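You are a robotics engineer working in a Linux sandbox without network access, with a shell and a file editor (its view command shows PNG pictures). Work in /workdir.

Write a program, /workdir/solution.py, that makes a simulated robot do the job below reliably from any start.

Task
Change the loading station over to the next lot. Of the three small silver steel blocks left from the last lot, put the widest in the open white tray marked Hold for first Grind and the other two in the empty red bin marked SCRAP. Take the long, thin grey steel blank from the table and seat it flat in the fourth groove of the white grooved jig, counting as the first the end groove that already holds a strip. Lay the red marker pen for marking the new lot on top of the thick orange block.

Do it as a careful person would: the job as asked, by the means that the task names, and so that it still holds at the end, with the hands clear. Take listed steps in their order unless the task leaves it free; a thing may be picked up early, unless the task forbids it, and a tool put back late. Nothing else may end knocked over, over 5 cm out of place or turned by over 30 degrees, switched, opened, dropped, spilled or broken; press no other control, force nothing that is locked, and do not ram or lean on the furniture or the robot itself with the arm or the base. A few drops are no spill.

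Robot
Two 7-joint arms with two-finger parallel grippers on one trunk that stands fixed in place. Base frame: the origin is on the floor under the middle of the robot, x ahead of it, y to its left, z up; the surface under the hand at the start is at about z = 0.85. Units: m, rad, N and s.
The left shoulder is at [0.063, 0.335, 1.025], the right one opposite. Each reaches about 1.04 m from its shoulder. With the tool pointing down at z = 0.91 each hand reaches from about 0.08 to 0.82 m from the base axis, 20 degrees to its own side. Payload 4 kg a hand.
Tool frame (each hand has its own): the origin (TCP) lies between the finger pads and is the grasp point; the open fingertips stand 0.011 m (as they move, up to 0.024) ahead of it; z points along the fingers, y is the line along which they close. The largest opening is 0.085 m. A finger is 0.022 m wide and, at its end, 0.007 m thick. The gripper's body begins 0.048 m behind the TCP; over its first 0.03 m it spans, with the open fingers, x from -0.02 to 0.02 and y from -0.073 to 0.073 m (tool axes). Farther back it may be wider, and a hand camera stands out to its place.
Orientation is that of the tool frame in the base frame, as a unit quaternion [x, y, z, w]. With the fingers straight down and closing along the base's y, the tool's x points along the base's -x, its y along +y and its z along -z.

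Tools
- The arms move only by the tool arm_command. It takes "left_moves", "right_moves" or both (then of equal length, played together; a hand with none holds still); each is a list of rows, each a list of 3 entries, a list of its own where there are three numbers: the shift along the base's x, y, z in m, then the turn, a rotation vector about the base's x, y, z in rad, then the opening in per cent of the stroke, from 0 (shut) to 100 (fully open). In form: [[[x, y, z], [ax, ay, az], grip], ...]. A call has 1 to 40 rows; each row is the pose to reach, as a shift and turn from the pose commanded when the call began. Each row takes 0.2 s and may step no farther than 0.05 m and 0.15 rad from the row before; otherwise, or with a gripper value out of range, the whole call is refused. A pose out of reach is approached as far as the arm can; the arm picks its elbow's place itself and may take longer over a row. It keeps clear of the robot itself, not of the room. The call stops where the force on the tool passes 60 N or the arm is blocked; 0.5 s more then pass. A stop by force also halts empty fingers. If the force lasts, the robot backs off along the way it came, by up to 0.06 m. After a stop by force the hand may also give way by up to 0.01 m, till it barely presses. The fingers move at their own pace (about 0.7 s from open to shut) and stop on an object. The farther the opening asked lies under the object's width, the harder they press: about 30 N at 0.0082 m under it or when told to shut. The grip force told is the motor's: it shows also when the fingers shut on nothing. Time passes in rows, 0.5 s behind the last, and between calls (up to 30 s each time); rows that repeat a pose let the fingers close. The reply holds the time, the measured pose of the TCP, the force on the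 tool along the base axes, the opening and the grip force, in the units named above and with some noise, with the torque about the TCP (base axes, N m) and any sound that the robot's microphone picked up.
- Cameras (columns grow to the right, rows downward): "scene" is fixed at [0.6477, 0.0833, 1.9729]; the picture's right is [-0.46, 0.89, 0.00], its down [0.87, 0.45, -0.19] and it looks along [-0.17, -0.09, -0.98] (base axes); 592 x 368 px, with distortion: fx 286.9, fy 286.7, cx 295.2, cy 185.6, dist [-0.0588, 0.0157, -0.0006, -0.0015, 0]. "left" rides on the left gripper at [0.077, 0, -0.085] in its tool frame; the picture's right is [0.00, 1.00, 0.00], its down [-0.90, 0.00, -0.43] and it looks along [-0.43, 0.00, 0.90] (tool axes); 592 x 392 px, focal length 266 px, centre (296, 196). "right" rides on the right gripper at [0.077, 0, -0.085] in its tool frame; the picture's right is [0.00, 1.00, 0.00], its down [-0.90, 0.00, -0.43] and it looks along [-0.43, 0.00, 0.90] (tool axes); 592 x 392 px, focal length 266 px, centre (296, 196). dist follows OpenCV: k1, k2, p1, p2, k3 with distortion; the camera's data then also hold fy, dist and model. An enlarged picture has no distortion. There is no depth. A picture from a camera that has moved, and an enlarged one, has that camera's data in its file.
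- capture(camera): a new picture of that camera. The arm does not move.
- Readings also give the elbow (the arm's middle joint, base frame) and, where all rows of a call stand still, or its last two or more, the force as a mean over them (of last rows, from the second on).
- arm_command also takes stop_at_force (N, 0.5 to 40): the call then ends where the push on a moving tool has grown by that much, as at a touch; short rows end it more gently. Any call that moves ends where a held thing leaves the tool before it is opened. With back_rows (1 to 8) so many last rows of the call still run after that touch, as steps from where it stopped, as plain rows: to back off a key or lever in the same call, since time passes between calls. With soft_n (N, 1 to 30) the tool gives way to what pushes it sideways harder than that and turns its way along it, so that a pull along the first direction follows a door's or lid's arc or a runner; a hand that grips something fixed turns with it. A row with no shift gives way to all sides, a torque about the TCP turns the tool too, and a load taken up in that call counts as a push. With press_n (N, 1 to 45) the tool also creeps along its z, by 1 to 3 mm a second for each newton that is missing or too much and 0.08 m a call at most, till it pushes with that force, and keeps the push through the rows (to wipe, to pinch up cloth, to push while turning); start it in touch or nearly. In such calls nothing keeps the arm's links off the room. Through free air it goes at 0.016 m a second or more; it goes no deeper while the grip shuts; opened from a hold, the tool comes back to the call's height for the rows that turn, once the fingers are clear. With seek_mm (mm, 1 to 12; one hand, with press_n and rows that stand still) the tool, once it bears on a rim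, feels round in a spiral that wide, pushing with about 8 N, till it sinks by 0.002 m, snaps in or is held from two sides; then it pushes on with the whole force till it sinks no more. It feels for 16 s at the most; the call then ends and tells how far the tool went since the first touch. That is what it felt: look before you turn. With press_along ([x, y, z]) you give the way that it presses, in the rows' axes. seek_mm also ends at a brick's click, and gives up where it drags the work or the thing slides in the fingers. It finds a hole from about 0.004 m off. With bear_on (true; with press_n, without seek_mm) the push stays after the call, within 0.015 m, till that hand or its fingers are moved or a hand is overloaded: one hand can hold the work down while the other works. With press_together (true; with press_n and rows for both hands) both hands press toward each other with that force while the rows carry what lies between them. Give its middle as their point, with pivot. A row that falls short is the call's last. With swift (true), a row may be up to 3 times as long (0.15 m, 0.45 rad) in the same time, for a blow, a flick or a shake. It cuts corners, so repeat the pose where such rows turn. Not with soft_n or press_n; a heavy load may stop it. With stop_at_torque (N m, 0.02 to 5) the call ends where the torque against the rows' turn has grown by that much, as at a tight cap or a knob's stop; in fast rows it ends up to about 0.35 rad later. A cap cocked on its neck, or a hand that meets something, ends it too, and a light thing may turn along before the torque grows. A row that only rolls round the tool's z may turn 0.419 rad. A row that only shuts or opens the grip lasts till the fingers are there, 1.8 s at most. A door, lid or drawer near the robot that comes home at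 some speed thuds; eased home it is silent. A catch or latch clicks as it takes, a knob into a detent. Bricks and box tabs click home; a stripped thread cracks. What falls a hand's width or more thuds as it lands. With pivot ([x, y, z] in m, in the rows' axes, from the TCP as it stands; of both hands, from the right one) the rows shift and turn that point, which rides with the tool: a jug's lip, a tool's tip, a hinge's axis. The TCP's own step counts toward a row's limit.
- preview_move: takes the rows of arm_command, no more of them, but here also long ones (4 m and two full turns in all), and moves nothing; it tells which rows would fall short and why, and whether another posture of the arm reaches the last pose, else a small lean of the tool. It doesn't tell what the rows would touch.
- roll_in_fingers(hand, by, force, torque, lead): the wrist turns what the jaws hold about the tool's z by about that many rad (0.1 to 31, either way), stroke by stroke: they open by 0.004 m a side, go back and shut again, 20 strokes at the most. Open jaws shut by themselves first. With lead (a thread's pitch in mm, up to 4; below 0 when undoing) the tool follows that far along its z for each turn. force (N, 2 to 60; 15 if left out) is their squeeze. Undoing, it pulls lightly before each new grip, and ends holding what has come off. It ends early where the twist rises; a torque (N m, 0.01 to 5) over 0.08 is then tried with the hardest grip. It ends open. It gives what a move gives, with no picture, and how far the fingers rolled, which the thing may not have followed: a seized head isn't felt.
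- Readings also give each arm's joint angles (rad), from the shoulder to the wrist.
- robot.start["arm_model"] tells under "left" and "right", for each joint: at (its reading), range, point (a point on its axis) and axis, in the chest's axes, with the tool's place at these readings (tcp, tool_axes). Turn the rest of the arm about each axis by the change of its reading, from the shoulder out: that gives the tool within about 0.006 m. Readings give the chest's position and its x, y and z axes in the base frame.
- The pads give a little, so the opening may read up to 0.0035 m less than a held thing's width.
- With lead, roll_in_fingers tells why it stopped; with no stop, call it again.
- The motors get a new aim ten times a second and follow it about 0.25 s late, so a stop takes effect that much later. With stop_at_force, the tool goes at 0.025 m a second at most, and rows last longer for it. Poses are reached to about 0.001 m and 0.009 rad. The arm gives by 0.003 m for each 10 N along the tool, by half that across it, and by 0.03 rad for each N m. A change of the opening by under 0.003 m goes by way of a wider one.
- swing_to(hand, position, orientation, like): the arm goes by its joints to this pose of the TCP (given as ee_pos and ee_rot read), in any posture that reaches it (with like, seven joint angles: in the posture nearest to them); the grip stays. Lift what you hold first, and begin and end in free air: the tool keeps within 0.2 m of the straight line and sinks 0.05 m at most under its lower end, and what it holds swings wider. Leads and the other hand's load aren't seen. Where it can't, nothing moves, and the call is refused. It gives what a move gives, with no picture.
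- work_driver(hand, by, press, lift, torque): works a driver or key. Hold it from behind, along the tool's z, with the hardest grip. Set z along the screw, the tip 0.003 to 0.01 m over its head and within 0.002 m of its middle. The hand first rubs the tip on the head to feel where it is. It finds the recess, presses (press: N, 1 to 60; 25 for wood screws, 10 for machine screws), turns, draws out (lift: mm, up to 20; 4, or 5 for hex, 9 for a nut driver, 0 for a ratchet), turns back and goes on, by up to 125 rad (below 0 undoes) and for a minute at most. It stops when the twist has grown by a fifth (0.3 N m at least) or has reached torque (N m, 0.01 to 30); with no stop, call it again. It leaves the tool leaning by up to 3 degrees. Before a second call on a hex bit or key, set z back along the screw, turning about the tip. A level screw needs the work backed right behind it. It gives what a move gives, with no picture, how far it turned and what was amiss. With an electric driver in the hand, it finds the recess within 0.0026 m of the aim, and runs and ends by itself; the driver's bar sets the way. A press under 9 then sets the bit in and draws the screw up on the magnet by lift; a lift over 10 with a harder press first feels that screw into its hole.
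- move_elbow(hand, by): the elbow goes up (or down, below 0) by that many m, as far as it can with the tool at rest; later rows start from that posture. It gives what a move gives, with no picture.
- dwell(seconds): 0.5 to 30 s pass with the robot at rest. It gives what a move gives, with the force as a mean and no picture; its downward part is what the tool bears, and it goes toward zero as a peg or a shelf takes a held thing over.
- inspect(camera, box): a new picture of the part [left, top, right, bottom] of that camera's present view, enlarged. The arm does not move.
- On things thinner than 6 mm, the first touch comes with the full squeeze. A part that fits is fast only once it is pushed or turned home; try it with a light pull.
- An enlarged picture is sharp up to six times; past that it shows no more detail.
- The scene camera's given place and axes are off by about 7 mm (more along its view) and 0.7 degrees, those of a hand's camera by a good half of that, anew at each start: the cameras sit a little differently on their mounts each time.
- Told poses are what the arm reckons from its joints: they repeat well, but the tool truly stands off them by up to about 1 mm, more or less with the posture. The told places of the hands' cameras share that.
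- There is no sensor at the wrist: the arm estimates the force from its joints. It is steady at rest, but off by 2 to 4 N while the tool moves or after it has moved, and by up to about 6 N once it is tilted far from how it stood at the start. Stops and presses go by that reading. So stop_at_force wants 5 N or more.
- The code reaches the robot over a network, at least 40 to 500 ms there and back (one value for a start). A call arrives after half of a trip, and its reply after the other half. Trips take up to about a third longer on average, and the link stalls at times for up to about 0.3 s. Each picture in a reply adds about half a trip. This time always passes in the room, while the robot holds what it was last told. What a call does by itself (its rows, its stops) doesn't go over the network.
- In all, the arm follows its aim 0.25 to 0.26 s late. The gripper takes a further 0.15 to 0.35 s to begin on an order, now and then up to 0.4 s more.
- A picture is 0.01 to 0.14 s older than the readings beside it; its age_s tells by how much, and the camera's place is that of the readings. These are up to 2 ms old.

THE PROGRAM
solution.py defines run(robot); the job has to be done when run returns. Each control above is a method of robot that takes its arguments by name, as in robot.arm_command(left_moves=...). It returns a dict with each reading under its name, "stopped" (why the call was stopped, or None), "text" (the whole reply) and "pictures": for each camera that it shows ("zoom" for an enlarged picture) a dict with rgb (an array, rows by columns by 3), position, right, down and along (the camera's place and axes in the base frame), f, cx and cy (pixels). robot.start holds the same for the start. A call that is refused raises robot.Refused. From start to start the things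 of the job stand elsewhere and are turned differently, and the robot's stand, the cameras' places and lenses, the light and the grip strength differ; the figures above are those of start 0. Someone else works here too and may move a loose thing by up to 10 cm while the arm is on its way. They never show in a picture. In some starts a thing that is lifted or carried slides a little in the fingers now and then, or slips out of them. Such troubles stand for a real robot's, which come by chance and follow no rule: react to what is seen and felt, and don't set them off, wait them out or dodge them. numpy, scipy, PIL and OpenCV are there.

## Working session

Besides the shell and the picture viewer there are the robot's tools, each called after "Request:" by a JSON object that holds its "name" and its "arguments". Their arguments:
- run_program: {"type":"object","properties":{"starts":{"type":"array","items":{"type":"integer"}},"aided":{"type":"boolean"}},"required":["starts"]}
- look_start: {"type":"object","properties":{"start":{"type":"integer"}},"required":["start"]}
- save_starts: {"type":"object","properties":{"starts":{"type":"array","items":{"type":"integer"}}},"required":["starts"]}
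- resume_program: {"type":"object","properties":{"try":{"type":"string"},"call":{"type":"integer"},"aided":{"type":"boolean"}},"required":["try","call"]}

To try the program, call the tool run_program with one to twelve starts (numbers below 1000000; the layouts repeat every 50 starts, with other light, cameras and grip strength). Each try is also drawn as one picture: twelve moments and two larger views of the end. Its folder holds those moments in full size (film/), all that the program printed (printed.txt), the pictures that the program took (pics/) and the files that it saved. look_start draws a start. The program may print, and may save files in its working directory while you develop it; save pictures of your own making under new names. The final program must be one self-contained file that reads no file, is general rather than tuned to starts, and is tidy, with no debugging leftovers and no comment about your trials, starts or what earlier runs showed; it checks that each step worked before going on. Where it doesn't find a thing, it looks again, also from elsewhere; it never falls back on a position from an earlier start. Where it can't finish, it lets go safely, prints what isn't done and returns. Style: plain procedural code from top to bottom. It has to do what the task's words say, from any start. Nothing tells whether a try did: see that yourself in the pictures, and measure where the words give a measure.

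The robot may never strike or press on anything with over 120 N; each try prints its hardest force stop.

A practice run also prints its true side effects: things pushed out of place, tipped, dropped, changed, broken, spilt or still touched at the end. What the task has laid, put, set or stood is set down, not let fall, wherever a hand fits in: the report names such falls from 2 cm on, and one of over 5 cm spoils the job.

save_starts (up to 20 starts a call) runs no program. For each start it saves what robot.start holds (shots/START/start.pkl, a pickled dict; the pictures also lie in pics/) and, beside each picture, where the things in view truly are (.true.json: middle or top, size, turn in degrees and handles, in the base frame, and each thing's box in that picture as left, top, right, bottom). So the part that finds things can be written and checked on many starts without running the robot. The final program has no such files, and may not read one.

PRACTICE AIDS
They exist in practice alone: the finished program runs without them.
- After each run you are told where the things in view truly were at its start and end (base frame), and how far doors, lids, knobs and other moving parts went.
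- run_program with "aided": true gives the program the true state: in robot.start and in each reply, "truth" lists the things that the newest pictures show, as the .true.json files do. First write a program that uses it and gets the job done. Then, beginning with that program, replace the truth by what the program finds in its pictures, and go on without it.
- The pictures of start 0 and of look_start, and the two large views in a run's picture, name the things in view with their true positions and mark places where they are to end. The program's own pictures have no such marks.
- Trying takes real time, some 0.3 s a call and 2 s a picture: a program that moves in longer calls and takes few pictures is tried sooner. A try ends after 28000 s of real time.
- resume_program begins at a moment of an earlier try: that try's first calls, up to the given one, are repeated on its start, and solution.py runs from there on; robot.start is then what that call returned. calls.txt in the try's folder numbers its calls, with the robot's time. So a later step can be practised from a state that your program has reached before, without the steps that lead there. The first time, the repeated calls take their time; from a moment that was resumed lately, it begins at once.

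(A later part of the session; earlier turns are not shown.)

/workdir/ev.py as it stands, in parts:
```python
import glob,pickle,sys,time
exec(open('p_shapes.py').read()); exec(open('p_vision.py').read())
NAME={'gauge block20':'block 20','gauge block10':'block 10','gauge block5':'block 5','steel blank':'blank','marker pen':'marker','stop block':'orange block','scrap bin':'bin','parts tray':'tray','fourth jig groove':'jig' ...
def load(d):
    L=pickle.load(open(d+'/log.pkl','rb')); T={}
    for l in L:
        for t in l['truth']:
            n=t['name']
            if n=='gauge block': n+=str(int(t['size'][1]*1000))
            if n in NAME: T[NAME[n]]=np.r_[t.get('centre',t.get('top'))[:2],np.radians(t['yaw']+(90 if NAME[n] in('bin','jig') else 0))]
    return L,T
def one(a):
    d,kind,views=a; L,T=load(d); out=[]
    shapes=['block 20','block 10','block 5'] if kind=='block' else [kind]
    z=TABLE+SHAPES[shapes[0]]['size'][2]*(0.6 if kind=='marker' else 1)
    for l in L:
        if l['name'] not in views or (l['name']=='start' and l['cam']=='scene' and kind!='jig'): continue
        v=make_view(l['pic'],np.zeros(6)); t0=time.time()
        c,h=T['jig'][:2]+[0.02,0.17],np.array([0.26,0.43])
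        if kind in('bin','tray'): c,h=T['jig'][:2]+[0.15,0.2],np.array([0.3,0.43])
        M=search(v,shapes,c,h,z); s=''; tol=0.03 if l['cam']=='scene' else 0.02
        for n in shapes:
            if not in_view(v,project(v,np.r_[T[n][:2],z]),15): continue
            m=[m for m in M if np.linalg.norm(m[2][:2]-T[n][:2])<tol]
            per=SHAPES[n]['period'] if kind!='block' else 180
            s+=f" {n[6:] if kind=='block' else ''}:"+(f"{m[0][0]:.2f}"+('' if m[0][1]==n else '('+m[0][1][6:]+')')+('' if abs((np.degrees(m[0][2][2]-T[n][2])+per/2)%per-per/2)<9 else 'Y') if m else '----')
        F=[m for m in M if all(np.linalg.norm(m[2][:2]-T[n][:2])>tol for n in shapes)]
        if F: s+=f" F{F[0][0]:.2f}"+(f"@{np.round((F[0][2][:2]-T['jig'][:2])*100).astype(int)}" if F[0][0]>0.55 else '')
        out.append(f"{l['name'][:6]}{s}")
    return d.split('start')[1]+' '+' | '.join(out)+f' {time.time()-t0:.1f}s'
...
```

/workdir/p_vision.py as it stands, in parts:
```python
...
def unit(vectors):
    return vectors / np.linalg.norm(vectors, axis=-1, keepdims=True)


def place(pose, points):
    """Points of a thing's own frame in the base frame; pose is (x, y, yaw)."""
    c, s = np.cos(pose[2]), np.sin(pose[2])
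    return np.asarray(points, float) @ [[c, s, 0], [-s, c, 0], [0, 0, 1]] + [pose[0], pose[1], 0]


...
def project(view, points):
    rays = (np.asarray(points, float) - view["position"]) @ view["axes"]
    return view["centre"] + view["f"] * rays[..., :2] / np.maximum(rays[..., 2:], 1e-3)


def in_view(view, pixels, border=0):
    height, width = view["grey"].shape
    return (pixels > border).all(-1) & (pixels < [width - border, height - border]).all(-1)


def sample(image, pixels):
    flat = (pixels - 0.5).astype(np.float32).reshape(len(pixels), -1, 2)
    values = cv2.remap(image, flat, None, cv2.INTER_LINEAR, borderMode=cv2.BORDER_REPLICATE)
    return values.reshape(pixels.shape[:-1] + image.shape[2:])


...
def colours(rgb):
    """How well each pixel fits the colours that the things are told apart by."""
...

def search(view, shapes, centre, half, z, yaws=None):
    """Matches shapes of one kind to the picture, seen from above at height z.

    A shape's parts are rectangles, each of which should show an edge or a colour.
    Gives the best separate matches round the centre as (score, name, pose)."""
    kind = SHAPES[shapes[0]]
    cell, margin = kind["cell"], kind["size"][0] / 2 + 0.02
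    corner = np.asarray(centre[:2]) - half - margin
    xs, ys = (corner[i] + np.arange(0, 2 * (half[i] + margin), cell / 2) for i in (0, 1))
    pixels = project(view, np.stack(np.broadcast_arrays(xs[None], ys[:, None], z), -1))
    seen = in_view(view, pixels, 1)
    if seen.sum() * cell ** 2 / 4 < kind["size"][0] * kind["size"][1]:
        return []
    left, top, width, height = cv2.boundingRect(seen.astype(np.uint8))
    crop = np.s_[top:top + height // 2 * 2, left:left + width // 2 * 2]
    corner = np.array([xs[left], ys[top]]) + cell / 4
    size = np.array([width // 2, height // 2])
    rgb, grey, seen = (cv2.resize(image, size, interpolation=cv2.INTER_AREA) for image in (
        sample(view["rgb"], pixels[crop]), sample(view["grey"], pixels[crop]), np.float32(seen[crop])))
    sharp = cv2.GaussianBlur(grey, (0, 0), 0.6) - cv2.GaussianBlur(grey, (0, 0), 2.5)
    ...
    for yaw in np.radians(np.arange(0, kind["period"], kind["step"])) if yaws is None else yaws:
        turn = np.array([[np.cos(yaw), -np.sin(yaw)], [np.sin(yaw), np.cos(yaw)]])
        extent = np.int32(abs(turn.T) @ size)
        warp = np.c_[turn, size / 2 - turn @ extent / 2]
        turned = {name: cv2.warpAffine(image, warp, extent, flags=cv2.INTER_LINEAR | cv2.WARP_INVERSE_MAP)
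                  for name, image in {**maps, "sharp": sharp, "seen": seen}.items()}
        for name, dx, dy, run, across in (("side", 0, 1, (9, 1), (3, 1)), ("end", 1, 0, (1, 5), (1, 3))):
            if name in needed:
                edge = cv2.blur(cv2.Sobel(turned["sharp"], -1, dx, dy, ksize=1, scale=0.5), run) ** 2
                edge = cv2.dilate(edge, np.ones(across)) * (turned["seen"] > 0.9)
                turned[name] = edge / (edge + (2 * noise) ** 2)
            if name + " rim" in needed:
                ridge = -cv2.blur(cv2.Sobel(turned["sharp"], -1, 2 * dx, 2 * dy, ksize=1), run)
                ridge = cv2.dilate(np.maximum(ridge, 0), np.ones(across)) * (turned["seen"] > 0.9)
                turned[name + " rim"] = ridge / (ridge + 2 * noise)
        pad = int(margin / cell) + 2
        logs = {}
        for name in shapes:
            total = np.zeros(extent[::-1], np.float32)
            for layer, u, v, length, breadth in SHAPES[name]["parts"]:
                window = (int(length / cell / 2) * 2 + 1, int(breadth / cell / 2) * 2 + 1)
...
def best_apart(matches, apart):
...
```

```bash
cd /workdir; python3 - <<'E'
s=open('p_vision.py').read()
s=s.replace("""                edge = cv2.blur(cv2.Sobel(turned["sharp"], -1, dx, dy, ksize=1, scale=0.5), run) ** 2
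                edge = cv2.dilate(edge, np.ones(across)) * (turned["seen"] > 0.9)
                turned[name] = edge / (edge + (2 * noise) ** 2)
""","""                edge = cv2.blur(cv2.Sobel(turned["sharp"], -1, dx, dy, ksize=1, scale=0.5), run) ** 2
                askew = cv2.blur(cv2.Sobel(turned["sharp"], -1, dy, dx, ksize=1, scale=0.5) ** 2, run)
                edge /= cv2.dilate(edge, np.ones(across), iterations=3) + askew + (2 * noise) ** 2
                turned[name] = cv2.dilate(edge, np.ones(across)) * (turned["seen"] > 0.9)
""")
open('p_vision.py','w').write(s)
E
python3 ev.py block V1,V2,V3; python3 ev.py jig start,V1; python3 ev.py 'orange block' V2,V3,cal0,start; python3 ev.py bin bin,cal0,start,scenez; python3 ev.py tray tray,V3,start,scenez
```

```text
1 V1 10:---- 5:0.63 F0.72@[-5  6] | V2 20:0.75(5) 5:0.84 F0.78@[23 32] | V3 20:0.96 F0.76@[22 33] 1.4s
10 V1 10:0.98 5:0.85 F0.75@[-5  7] | V2 20:0.83(5) F0.77@[ 5 -1] | V3 20:0.95 F0.78@[-2 31] 1.4s
13 V1 10:0.70 5:---- F0.73@[-5 17] | V2 20:0.87 F0.74@[-4 -2] | V3 20:0.86 F0.68@[-4 33] 1.4s
14 V1 10:0.88 5:0.71 F0.72@[13 -2] | V2 20:---- F0.82@[ 7 31] | V3 20:0.97 F0.79@[15 40] 1.4s
17 V1 10:0.81 5:0.87 F0.74@[ 15 -20] | V2 20:0.66 5:0.81 F0.78@[5 1] | V3 20:0.95 F0.72@[ 9 13] 1.5s
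2 V1 10:0.90 5:---- F0.74@[-5 -6] | V2 20:0.82 F0.77@[-8 34] | V3 20:0.77 F0.82@[ 8 12] 1.4s
5 V1 10:0.74(5)Y 5:0.81 F0.73@[ 5 -2] | V2 20:0.80(5) F0.76@[-14  35] | V3 20:0.86 F0.78@[15 36] 1.4s
6 V1 10:---- 5:0.70(10) F0.76@[-5 -2] | V2 20:0.81 F0.77@[27 26] | V3 20:0.96 F0.73@[23 20] 1.4s
7 V1 10:---- 5:0.87(10) F0.70@[5 0] | V2 20:0.78 5:0.88(10) F0.76@[13 -1] | V3 20:0.80 F0.81@[21 34] 1.4s
9 V1 10:0.89 5:0.65Y F0.70@[ 5 -9] | V2 20:0.76(5) F0.75@[24 32] | V3 20:0.96 F0.76@[22 40] 1.4s
1 start :0.89 F0.89@[ -1 -10] | start :0.87 F0.65@[  0 -11] | start :---- F0.61@[0 3] | V1 :0.70 F0.64@[  0 -11] 0.9s
10 start :0.64 F0.67@[ 0 15] | start :0.92 F0.84@[  0 -12] | start :0.77 F0.75@[ 0 14] | V1 :0.84 F0.70@[ -1 -14] 1.0s
13 start :0.88 F0.86@[ -1 -15] | start :0.90 F0.69@[1 8] | start :0.55 F0.72@[1 7] | V1 :0.67 F0.61@[  0 -10] 1.0s
14 start :0.74Y F0.87@[-1  5] | start :0.91 F0.73@[  0 -10] | start :---- F0.73@[0 3] | V1 :0.81 F0.66@[  1 -14] 1.0s
17 start :0.63 F0.64@[  1 -14] | start :0.80 F0.86@[0 4] | start :---- F0.56@[1 8] | V1 :0.73 F0.71@[  0 -14] 1.0s
2 start :0.66 F0.60@[  1 -12] | start :0.86 F0.78@[  0 -10] | start :---- F0.80@[0 3] | V1 :0.82 F0.64@[  1 -13] 0.9s
5 start :0.94 F0.82@[  0 -11] | start :0.80 F0.84@[  0 -11] | start :0.67 F0.71@[-1  7] | V1 :---- F0.75@[ -1 -11] 1.0s
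6 start :0.49 F0.82@[ -2 -16] | start :0.91 F0.83@[  0 -11] | start :0.60 F0.75@[0 3] | V1 :0.72 F0.68@[  0 -14] 1.0s
7 start :0.78 F0.76@[ -1 -13] | start :0.86 F0.77@[  0 -10] | start :---- F0.67@[1 7] | V1 :0.78 F0.61@[  0 -14] 1.0s
9 start :0.88 F0.71@[  1 -13] | start :0.91 F0.71@[ -1 -12] | start :---- F0.67@[1 3] | V1 :0.78 F0.66@[ -1 -10] 1.0s
1 start :0.70Y F0.36 | start :0.92Y F0.47 | V2 :0.68Y F0.47 | cal0 :0.84Y F0.35 | V3 :0.62Y F0.31 0.2s
10 start :0.96Y F0.42 | start :0.87Y F0.36 | V2 :0.68Y F0.43 | cal0 :0.90Y F0.37 | V3 :0.63Y F0.32 0.2s
13 start :0.96Y F0.41 | start :0.75Y F0.32 | V2 :0.68Y F0.46 | cal0 :0.78Y | V3 :0.62Y F0.34 0.2s
14 start :0.81Y F0.41 | start :0.83Y F0.37 | V2 :0.67Y F0.41 | cal0 :0.90Y F0.40 | V3 :0.63Y F0.31 0.2s
17 start :0.80Y F0.50 | start :0.62Y F0.47 | V2 :0.69Y F0.42 | cal0 :0.82Y | V3 :0.88Y F0.48 0.2s
2 start :0.93Y F0.49 | start :0.93Y F0.46 | V2 :0.76Y F0.42 | cal0 :0.82Y F0.34 | V3 :0.90Y F0.36 0.2s
5 start :---- F0.61@[ 0 17] | start :0.75Y F0.37 | V2 :0.70Y F0.44 | cal0 :0.91Y F0.36 | V3 :0.65Y F0.46 0.2s
6 start :0.85Y F0.40 | start :0.93Y F0.42 | V2 :0.90Y F0.45 | cal0 :0.62Y F0.51 | V3 :0.95Y F0.37 0.2s
7 start :0.94Y F0.49 | start :0.78Y F0.45 | V2 :0.68Y F0.45 | cal0 :0.91Y F0.39 | V3 :0.66Y F0.34 0.2s
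9 start :0.67Y F0.45 | start :0.87Y F0.35 | V2 :0.87Y F0.42 | cal0 :---- F0.36 | V3 :0.92Y F0.36 0.2s
1 start :1.00 F0.71@[10 -9] | start :---- F0.41 | cal0 :0.47 F0.52 | bin :---- F0.90@[17 -4] | scenez | scenez | scenez | scenez :0.88 F0.92@[17 -2] 0.1s
10 start :1.00 F0.82@[ 15 -10] | start :---- F0.61@[15 -6] | cal0 F0.47 | bin :0.82 F0.59@[ 25 -19] | scenez | scenez | scenez | scenez :0.80Y F0.97@[24 -5] 0.2s
13 start :1.00 F0.83@[18 -2] | start :0.80 F0.67@[18 -2] | cal0 :---- F0.58@[10 -7] | bin :---- F0.93@[17 -3] | scenez :0.96 F0.50 | scenez | scenez | scenez :0.98 F0.53 0.2s
14 start :0.99 F0.99@[ 20 -11] | start :---- F0.71@[10 -6] | cal0 F0.67@[11 -4] | bin :0.85 F0.86@[ 19 -11] | scenez | scenez | scenez | scenez :---- F0.98@[19 -3] 0.1s
17 start :0.86Y F0.86@[19 -3] | start :0.34Y F0.74@[9 2] | cal0 :---- F0.57@[10 -4] | bin :0.87 F0.63@[ 20 -13] | scenez :0.48 F0.44 | scenez | scenez F0.30 | scenez :0.98Y F0.86@[20 -3] 0.2s
2 start :0.96 F0.90@[18 -1] | start :---- F0.72@[ 9 -7] | cal0 :0.41 F0.54 | bin :---- F0.91@[18 -3] | scenez :0.74Y F0.59@[ 18 -13] | scenez | scenez | scenez :0.68Y F0.94@[18 -4] 0.2s
5 start :---- F0.86@[ 9 -2] | start :---- F0.75@[10 -5] | cal0 :---- F0.58@[ 9 -3] | bin :0.87 F0.86@[ 18 -11] | scenez | scenez | scenez | scenez :0.95 F0.76@[19  1] 0.1s
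6 start :0.82 F0.86@[17 -1] | start :---- F0.65@[10 -5] | cal0 :---- F0.51 | bin :0.93 F0.92@[18 -3] | scenez :0.64Y F0.51 | scenez | scenez | scenez :0.90 F0.67@[16  0] 0.2s
7 start :0.80 F0.75@[17 -1] | start :0.46Y F0.62@[ 9 -2] | cal0 :0.32Y F0.64@[16 -3] | bin :0.92 F0.92@[18 -3] | scenez :---- F0.79@[ 16 -10] | scenez F0.30 | scenez | scenez :1.01 F0.96@[17 -3] 0.3s
9 start :0.96 F0.94@[19 -4] | start :---- F0.59@[11 -7] | cal0 F0.61@[10 -3] | bin :0.87 F0.86@[19 -4] | scenez :0.86 F0.68@[19 -3] | scenez | scenez | scenez :0.99 F0.58@[20 -3] 0.2s
1 start :---- F0.66@[-11 -15] | start :0.81 F0.66@[0 1] | V3 :0.89 F0.59@[32 37] | tray :0.96 F0.58@[32 37] | scenez F0.68@[ -1 -10] | scenez F0.60@[-11  19] | scenez :0.97 F0.66@[28 36] | scenez F0.71@[ 0 -2] 0.3s
10 start :---- F0.75@[ 3 -7] | start :0.75 F0.73@[ 2 -3] | V3 :0.84 F0.63@[29 47] | tray :0.95 F0.69@[24 42] | scenez F0.74@[ 10 -12] | scenez F0.62@[-9 20] | scenez :0.75 F0.64@[29 35] | scenez F0.74@[10 -9] 0.8s
13 start :---- F0.67@[-11 -14] | start :0.95 F0.71@[-1  5] | V3 :0.96 F0.66@[21 42] | tray :0.83 F0.55@[44 31] | scenez F0.71@[0 1] | scenez F0.62@[-14  11] | scenez :0.98 F0.67@[21 37] | scenez F0.68@[ 0 -5] 0.9s
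14 start :---- F0.68@[-1 -3] | start :0.82 F0.73@[-1  1] | V3 :0.88 F0.61@[32 41] | tray :0.93 F0.59@[43 58] | scenez F0.74@[0 4] | scenez F0.67@[-12   7] | scenez :0.97 F0.60@[14 19] | scenez F0.65@[6 4] 0.6s
17 start :---- F0.70@[-1  3] | start :0.79 F0.64@[3 5] | V3 :0.80 F0.64@[22 39] | tray :0.93 F0.56@[30 39] | scenez F0.72@[  7 -15] | scenez F0.64@[1 3] | scenez :0.79 F0.65@[24 16] | scenez F0.71@[ 0 -1] 0.9s
2 start :---- F0.70@[ 41 -13] | start :0.93 F0.73@[ 0 -2] | V3 :0.86 F0.63@[22 40] | tray :0.96 F0.58@[42 31] | scenez F0.65@[  2 -10] | scenez F0.65@[4 8] | scenez :0.76 F0.68@[24 18] | scenez F0.73@[2 1] 1.0s
5 start :---- F0.73@[-1  1] | start :0.87 F0.66@[-14  43] | V3 :0.84 F0.56@[20 42] | tray :0.93 F0.57@[43 31] | scenez F0.75@[-12  -1] | scenez F0.65@[-12  18] | scenez :0.50 F0.55@[15 21] | scenez F0.66@[ 7 -1] 0.4s
6 start :---- F0.73@[ 0 -2] | start :0.80 F0.74@[0 2] | V3 :0.86 F0.60@[ 8 22] | tray :0.94 F0.59@[43 59] | scenez F0.64@[ -3 -10] | scenez F0.60@[1 4] | scenez :---- F0.75@[27 38] | scenez F0.72@[-1 -2] 0.9s
7 start :---- F0.70@[0 1] | start :0.93 F0.71@[0 2] | V3 :0.88 F0.66@[22 41] | tray :0.97 F0.60@[44 35] | scenez F0.64@[-1 -7] | scenez F0.68@[2 4] | scenez :---- F0.82@[28 39] | scenez F0.74@[0 0] 1.0s
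9 start :---- F0.68@[-1 -2] | start :0.88 F0.67@[-2  0] | V3 :0.85 F0.61@[23 40] | tray :0.95 F0.69@[24 41] | scenez F0.69@[ 1 -3] | scenez F0.66@[-13   9] | scenez :0.93 F0.56@[35 42] | scenez F0.68@[  4 -17] 0.9s
```

```bash
cd /workdir; cat > p_shapes.py <<'E'
"""Changes the loading station over to the next lot. Units: m, rad, N."""
import cv2
import numpy as np
from scipy.ndimage import gaussian_filter1d
from scipy.optimize import least_squares
from scipy.spatial.transform import Rotation

TABLE = 0.85
PITCH = 0.0355          # from groove to groove


# ---------------------------------------------------------------- what the things look like
# Each thing has its own frame: x along it, z up from what it stands on. The jig's frame lies in
# the middle of the fourth groove from the closed end of the cross channel, with y toward that end.

def mirrored(layer, x, y, length, breadth):
    """A part of a shape together with its mirror images."""
    return [(layer, a, b, length, breadth) for a in {x, -x} for b in {y, -y}]


def loop(length, width, z, corner=0.001):
    """The four edges of a level rectangle, anticlockwise, without its corners."""
    x, y = length / 2, width / 2
    return [((-x + corner, -y, z), (x - corner, -y, z)), ((x, -y + corner, z), (x, y - corner, z)),
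            ((x - corner, y, z), (-x + corner, y, z)), ((-x, y - corner, z), (-x, -y + corner, z))]


def steel_bar(length, width, height, step):
    return {"size": (length, width, height), "cell": 0.001, "step": step, "period": 180, "apart": 0.012,
            "parts": mirrored("side", length / 4, width / 2, length / 2 - 0.004, 0)
            + mirrored("end", length / 2, 0, 0, width - 0.003)
            + mirrored("calm", 0, width / 2 + 0.009, length, 0.004)
            + [("plain", 0, 0, length, width + 0.012)],
            "edges": loop(length, width, height), "reach": (0.002, 0.001, 0.0007)}


def groove_edges():
    """The upper edges of the jig's grooves and cross channel, with the brighter top on their left."""
    edges = []
    for y in PITCH * np.arange(-4, 4):
        for near, far in ((0.016, 0.085), (-0.085, -0.016)):
            edges += [((far, y - 0.0075), (near, y - 0.0075)), ((near, y + 0.0075), (far, y + 0.0075))]
        edges += [((0.0888, y + 0.005), (0.0888, y - 0.005)), ((-0.0888, y - 0.005), (-0.0888, y + 0.005))]
        if -4.5 * PITCH < y - PITCH < 0.5 * PITCH:
            edges += [((0.0115, y - 0.011), (0.0115, y - 0.025)), ((-0.0115, y - 0.025), (-0.0115, y - 0.011))]
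    return [((*a, 0.056), (*b, 0.056)) for a, b in edges]


SHAPES = {
    "block 20": steel_bar(0.035, 0.020, 0.009, 6),
    "block 10": steel_bar(0.035, 0.010, 0.009, 6),
    "block 5": steel_bar(0.035, 0.005, 0.009, 6),
    "blank": steel_bar(0.172, 0.012, 0.002, 1.5),
    "marker": {
        "size": (0.135, 0.018, 0.018), "cell": 0.002, "step": 3, "period": 360, "apart": 0.03,
        "parts": [("red", 0.034, 0, 0.016, 0.008), ("red", 0.055, 0, 0.016, 0.008),
                  ("warm", -0.064, 0, 0.004, 0.008), ("plain", -0.048, 0, 0.02, 0.008),
                  ("plain", 0.004, 0, 0.02, 0.008), ("end", 0.0675, 0, 0, 0.008),
                  ("side", 0.045, 0.009, 0.036, 0), ("side", 0.045, -0.009, 0.036, 0)],
        "edges": loop(0.135, 0.018, 0.009, 0.004), "reach": (0.005, 0.003, 0.002)},
    "orange block": {
        "size": (0.198, 0.079, 0.05), "cell": 0.003, "step": 3, "period": 180, "apart": 0.05,
        "parts": mirrored("orange", 0.05, 0.02, 0.09, 0.034)
        + mirrored("side", 0.05, 0.0395, 0.09, 0) + mirrored("end", 0.099, 0, 0, 0.07),
        "corners": [(x, y, z) for x in (-0.099, 0.099) for y in (-0.0395, 0.0395) for z in (0, 0.05)],
        "layer": "warm", "sign": 1, "reach": (0.02, 0.008, 0.003)},
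    "bin": {
        "size": (0.302, 0.102, 0.115), "cell": 0.004, "step": 4, "period": 360, "apart": 0.05,
        "parts": [("red", x, y, 0.075, 0.04) for x in (-0.06, 0.02, 0.105) for y in (-0.025, 0.025)]
        + [("side", x, y, 0.11, 0) for x in (-0.035, 0.085) for y in (-0.05, 0.05)],
        "corners": [(x, y, z) for y in (-0.051, 0.051)
                    for x, z in ((0.151, 0), (0.151, 0.115), (-0.098, 0.115), (-0.151, 0.062), (-0.13, 0))],
        "layer": "red", "sign": 1, "reach": (0.04, 0.025, 0.01, 0.004)},
    "tray": {
        "size": (0.26, 0.174, 0.052), "cell": 0.0025, "step": 2, "period": 180, "apart": 0.05,
        "parts": mirrored("side rim", 0.06, 0.0848, 0.11, 0) + mirrored("end rim", 0.1275, 0.04, 0, 0.07)
        + mirrored("plain", 0.06, 0, 0.11, 0.15) + [("calm", 0, 0, 0.16, 0.08)],
        "edges": loop(0.26, 0.174, 0.052, 0.012) + [(b, a) for a, b in loop(0.251, 0.165, 0.052, 0.008)],
        "sign": 1, "reach": (0.006, 0.003, 0.002)},
    "jig": {
        "size": (0.198, 0.345, 0.056), "cell": 0.0025, "step": 2, "period": 360, "apart": 0.02,
        "parts": [("warm", 0, y, 0.016, 0.03) for y in (-0.145, -0.1, -0.03, 0.04)]
        + [("plain", 0, y, 0.016, 0.015) for y in (0.075, 0.09)] + mirrored("plain", 0.05, 0, 0.06, 0.24)
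        + [("side", x, k * PITCH + y, 0.06, 0) for x in (-0.05, 0.05) for k, y in ((-3, -0.0075), (2, 0.0075))],
        "edges": groove_edges(), "sign": 1, "reach": (0.006, 0.003, 0.0015, 0.001)},
}
BLOCKS = ("block 20", "block 10", "block 5")


E
cat > p_fit.py <<'E'


def outline(view, name, pose, base):
    """Points on a thing's edges in its own frame, each with a second point just ahead of it."""
    shape = SHAPES[name]
    if "corners" in shape:
        corners = np.array(shape["corners"])
        pixels = project(view, place(pose, corners) + [0, 0, base])
        hull = corners[cv2.convexHull(np.float32(pixels), clockwise=True, returnPoints=False)[:, 0]]
        edges = zip(hull, np.roll(hull, -1, axis=0))
    else:
        edges = np.array(shape["edges"])
    points, ahead = [], []
    for start, end in edges:
        length = np.linalg.norm(end - start)
        count = int(np.clip(length / 0.004, 4, 30))
        points.append(start + (end - start) * (np.arange(count)[:, None] + 0.5) / count + [0, 0, base])
        ahead.append(points[-1] + (end - start) * 0.001 / length)
    return np.vstack(points), np.vstack(ahead)


def trace(view, name, pose, base, reach):
    """Looks for the thing's edges within reach of where the pose puts them."""
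    shape = SHAPES[name]
    image = colours(view["rgb"])[shape["layer"]] if "layer" in shape else view["grey"]
    points, ahead = outline(view, name, pose, base)
    pixels = project(view, place(pose, points))
    along = unit(project(view, place(pose, ahead)) - pixels)
    normal = along[:, ::-1] * [1, -1]
    scale = view["f"] / np.maximum((place(pose, points) - view["position"]) @ view["axes"][:, 2], 0.05)
    span = max(reach * np.median(scale), 1.5)
    offsets = np.arange(-np.ceil(span) - 3, np.ceil(span) + 3.1, 0.25)
    profiles = sample(image, pixels[:, None, None] + normal[:, None, None] * offsets[:, None, None]
                      + along[:, None, None] * np.arange(-3, 4)[:, None]).mean(2)
    slopes = 4 * gaussian_filter1d(profiles, 3, axis=1, order=1)
    slopes = slopes * shape["sign"] if "sign" in shape else abs(slopes)
    peaks = (slopes >= np.roll(slopes, 1, 1)) & (slopes > np.roll(slopes, -1, 1)) & (abs(offsets) <= span)
    best = (slopes * peaks * np.exp(-(offsets / span) ** 2)).argmax(1).clip(1, len(offsets) - 2)
    rows = np.arange(len(best))
    before, peak, after = (slopes[rows, best + k] for k in (-1, 0, 1))
    offset = offsets[best] + 0.125 * (before - after) / np.minimum(before - 2 * peak + after, -1e-9)
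    shown = in_view(view, pixels, 4)
    strong = peak > (0.05 if "layer" in shape else 0.012)
    found = shown & peaks[rows, best] & strong
    return {"points": points[found], "pixels": (pixels + normal * offset[:, None])[found],
            "normal": normal[found], "scale": scale[found], "shown": shown.sum(), "count": len(shown)}


def misfit(view, pose, edges):
    """How far each traced edge point lies from the model's edge."""
    shift = project(view, place(pose, edges["points"])) - edges["pixels"]
    return (shift * edges["normal"]).sum(1) / edges["scale"]


def fit(view, name, pose, base=TABLE):
    """Moves the pose till the model's edges lie on the picture's. Also gives the share that does."""
    for reach in SHAPES[name]["reach"]:
        edges, start = trace(view, name, pose, base, reach), pose
        if len(edges["points"]) < 8:
            return pose, 0.0
        pose = least_squares(lambda p: np.r_[misfit(view, p, edges), (p - start) * [0.05, 0.05, 0.002]] / reach,
                             start, loss="cauchy", f_scale=0.3, x_scale=[0.001, 0.001, 0.01], max_nfev=20).x
    close = abs(misfit(view, pose, edges)) < np.maximum(reach / 2, 0.6 / edges["scale"])
    return pose, close.sum() / max(edges["shown"], 0.8 * edges["count"])


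def detect(view, names, centre, half, base=TABLE, hidden=(), yaws=None, tries=5):
    """The best matches for things of one kind near the centre, as (score, name, pose)."""
    shape = SHAPES[names[0]]
    height = shape["edges"][0][0][2] if "edges" in shape else shape["size"][2]
    matches = []
    for score, name, pose in search(view, names, centre, np.array(half), base + height, hidden, yaws)[:tries]:
        for flip in (0, np.pi) if name == "bin" else (0,):
            fitted, share = fit(view, name, pose + [0, 0, flip], base)
            matches.append((share if "corners" in shape else np.sqrt(share * score), name, fitted))
    return best_apart(matches, shape["apart"])


def calibrate(views, jig, jig_known):
    """The true place of a hand's camera on its mount, and the jig's pose, from pictures of the jig."""
    mount, poses = np.zeros(6), [fit(view, "jig", start)[0] for view, start in zip(views, jig)]
    return mount, poses
E
python3 - <<'E'
s=open('p_vision.py').read()
s=s.replace("def search(view, shapes, centre, half, z, yaws=None):","def search(view, shapes, centre, half, z, hidden, yaws):")
s=s.replace("""    seen = in_view(view, pixels, 1)
""","""    free = np.ones(view["grey"].shape, np.uint8)
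    for corners in hidden:
        cv2.fillConvexPoly(free, cv2.convexHull(np.int32(project(view, corners).clip(-2e4, 2e4))), 0)
    seen = in_view(view, pixels, 1) & (sample(free, pixels) > 0)
""")
s=s.replace("""    if seen.sum() * cell ** 2 / 4 < kind["size"][0] * kind["size"][1]:""","""    if seen.sum() * cell ** 2 / 4 < kind["size"][0] * kind["size"][1] / 2:""")
s=s.replace("""kind["size"][0] / 2 + 0.02""","""max(kind["size"]) / 2 + 0.02""")
open('p_vision.py','w').write(s)
s=open('ev.py').read()
s=s.replace("exec(open('p_vision.py').read())","exec(open('p_vision.py').read()); exec(open('p_fit.py').read())")
s=s.replace("in('bin','jig')","in('bin','jig','orange block')")
s=s.replace("M=search(v,shapes,c,h,z)","M=detect(v,shapes,c,h)")
s=s.replace("<9 else 'Y')","<9 else 'Y')+f'/{np.linalg.norm(m[0][2][:2]-T[n][:2])*1000:.0f}'")
open('ev.py','w').write(s)
E
python3 ev.py jig start,V1,calL; python3 ev.py 'orange block' V2,V3,cal0,calL; python3 ev.py bin bin,cal0,start; python3 ev.py tray tray,V3
```

```text
1 start :0.90/10 F0.61@[-1  3] | start :0.48/5 F0.53 | start :0.81/6 F0.68@[0 3] | V1 :0.32/2 F0.32 | calL :0.63/4 F0.68@[0 3] 1.3s
10 start :0.57/11 F0.64@[0 5] | start :0.58/4 F0.53 | start :0.80/5 F0.74@[0 3] | V1 :0.40/6 F0.44 | calL :---- F0.50 1.2s
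13 start :0.97/10 F0.81@[-1 -4] | start :0.58/2 F0.55 | start :0.21/17 F0.29 | V1 :0.26/14 F0.33 | calL :0.50/6 F0.55 1.4s
14 start :0.70/29 F0.61@[-1  6] | start :0.96/3 F0.79@[0 4] | start :0.91/5 F0.73@[0 3] | V1 :0.64/3 F0.64@[ 0 -3] | calL :---- F0.58@[0 3] 1.3s
17 start :0.63/12 F0.29 | start :0.88/3 F0.46 | start :---- F0.39 | V1 :0.47/2 F0.48 | calL :0.42/9 F0.30 1.3s
2 start :0.63/11 F0.64@[1 3] | start :0.88/7 F0.80@[0 4] | start :0.79/1 F0.70@[0 3] | V1 :0.43/9 F0.42 | calL :---- F0.53 1.3s
5 start :0.93/11 F0.78@[0 5] | start :0.47/4 F0.42 | start :0.85/4 F0.56@[0 2] | V1 :0.35/5 F0.30 | calL :0.63Y/2 F0.74@[0 4] 1.4s
6 start :0.76/22 F0.75@[ -2 -12] | start :0.74/3 F0.62@[ 0 -4] | start :0.87/4 F0.78@[0 4] | V1 :0.46/1 F0.47 | calL :0.76/4 F0.78@[0 4] 1.3s
7 start :0.89/11 F0.75@[-1 -4] | start :0.92/1 F0.52 | start :---- F0.49 | V1 :0.82/1 F0.69@[ 0 -4] | calL :0.70/3 F0.71@[0 4] 1.3s
9 start :0.96/7 F0.83@[1 3] | start :0.89/8 F0.42 | start :0.46/12 F0.56@[1 3] | V1 :0.49/6 F0.50 | calL :---- F0.45 1.3s
1 V2 :0.58/7 F0.11 | cal0 :0.43/10 F0.23 | V3 :0.64/7 | calL :0.81/5 F0.00 0.3s
10 V2 :0.37/9 F0.15 | cal0 :0.42/8 F0.07 | V3 :0.44/10 F0.12 | calL :0.46/2 0.3s
13 V2 :0.43/7 F0.17 | cal0 :0.40/18 | V3 :0.57/6 F0.00 | calL :0.48/5 0.3s
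14 V2 :0.57/8 | cal0 :0.46/2 F0.21 | V3 :0.36/11 F0.07 | calL :0.66/6 0.4s
17 V2 :0.49/5 | cal0 :0.37/15 | V3 :0.56/6 F0.17 | calL :0.77/4 0.3s
2 V2 :0.52/1 F0.15 | cal0 :0.53/13 F0.21 | V3 :0.46/4 F0.20 | calL :0.73/4 F0.42 0.3s
5 V2 :0.46/6 F0.11 | cal0 :0.44/10 F0.07 | V3 :0.41/9 F0.10 | calL :0.51/2 F0.00 0.3s
6 V2 :1.00/3 F0.11 | cal0 :0.41/5 F0.19 | V3 :0.81/4 F0.20 | calL :0.73/2 F0.12 0.3s
7 V2 :0.54/1 | cal0 :0.47/0 F0.21 | V3 :0.42/7 | calL :0.69/5 0.3s
9 V2 :0.43/8 F0.20 | cal0 :0.52/4 | V3 :0.54/9 F0.14 | calL :0.65/3 F0.21 0.3s
1 start :---- F0.37 | start :---- F0.17 | cal0 :---- F0.38 | bin :0.47/10 F0.41 0.7s
10 start :0.67/9 F0.18 | start :---- F0.21 | cal0 F0.37 | bin :0.51/8 F0.24 0.8s
13 start :---- F0.43 | start :---- F0.26 | cal0 :---- F0.37 | bin :0.41/6 F0.39 0.8s
14 start :0.76/5 F0.21 | start :---- F0.27 | cal0 F0.35 | bin :0.78/3 F0.12 0.7s
17 start :0.41/8 F0.26 | start :0.28Y/12 F0.31 | cal0 :---- F0.33 | bin :0.59/1 F0.14 0.7s
2 start :0.41/7 F0.19 | start :---- F0.23 | cal0 :0.18Y/15 F0.35 | bin :0.49/6 F0.38 0.7s
5 start :0.31/15 F0.23 | start :---- F0.19 | cal0 :---- F0.32 | bin :0.45/10 F0.20 0.7s
6 start :0.59/4 F0.18 | start :---- F0.21 | cal0 :---- F0.35 | bin :0.39/5 F0.13 0.8s
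7 start :0.49/3 F0.34 | start :---- F0.27 | cal0 :---- F0.36 | bin :0.65/2 F0.19 0.7s
9 start :0.40/14 F0.32 | start :---- F0.14 | cal0 F0.16 | bin :0.48/5 F0.10 0.7s
1 V3 :0.78/4 F0.43 | tray :0.97/6 F0.49 0.8s
10 V3 :0.62/10 F0.42 | tray :0.69/4 F0.42 0.9s
13 V3 :0.71/5 F0.52 | tray :0.51/4 F0.48 0.9s
14 V3 :0.72/6 F0.45 | tray :0.71/3 F0.45 0.9s
17 V3 :0.62/13 F0.48 | tray :0.58/5 F0.48 0.8s
2 V3 :0.70/2 F0.45 | tray :0.74/3 F0.45 0.9s
5 V3 :0.65/2 F0.44 | tray :0.68/2 F0.50 0.8s
6 V3 :0.80/1 F0.49 | tray :0.96/3 F0.47 0.8s
7 V3 :0.80/4 F0.49 | tray :0.80/6 F0.43 0.7s
9 V3 :0.65/8 F0.42 | tray :0.71/2 F0.51 0.8s
```

```bash
cd /workdir && ls && wc -l *.py
```

```text
cal.py
ev.py
ex.py
g2.py
g3.py
grid.py
lib0.py
mont.py
p_fit.py
p_shapes.py
p_vision.py
pics
runs
shots
show.py
solution.py
start0
tab.py
util.py
vis0.py
   40 cal.py
   35 ev.py
   30 ex.py
   13 g2.py
   21 g3.py
   15 grid.py
   54 lib0.py
   15 mont.py
   82 p_fit.py
   89 p_shapes.py
  139 p_vision.py
    6 show.py
   84 solution.py
   16 tab.py
   21 util.py
   31 vis0.py
  691 total
```

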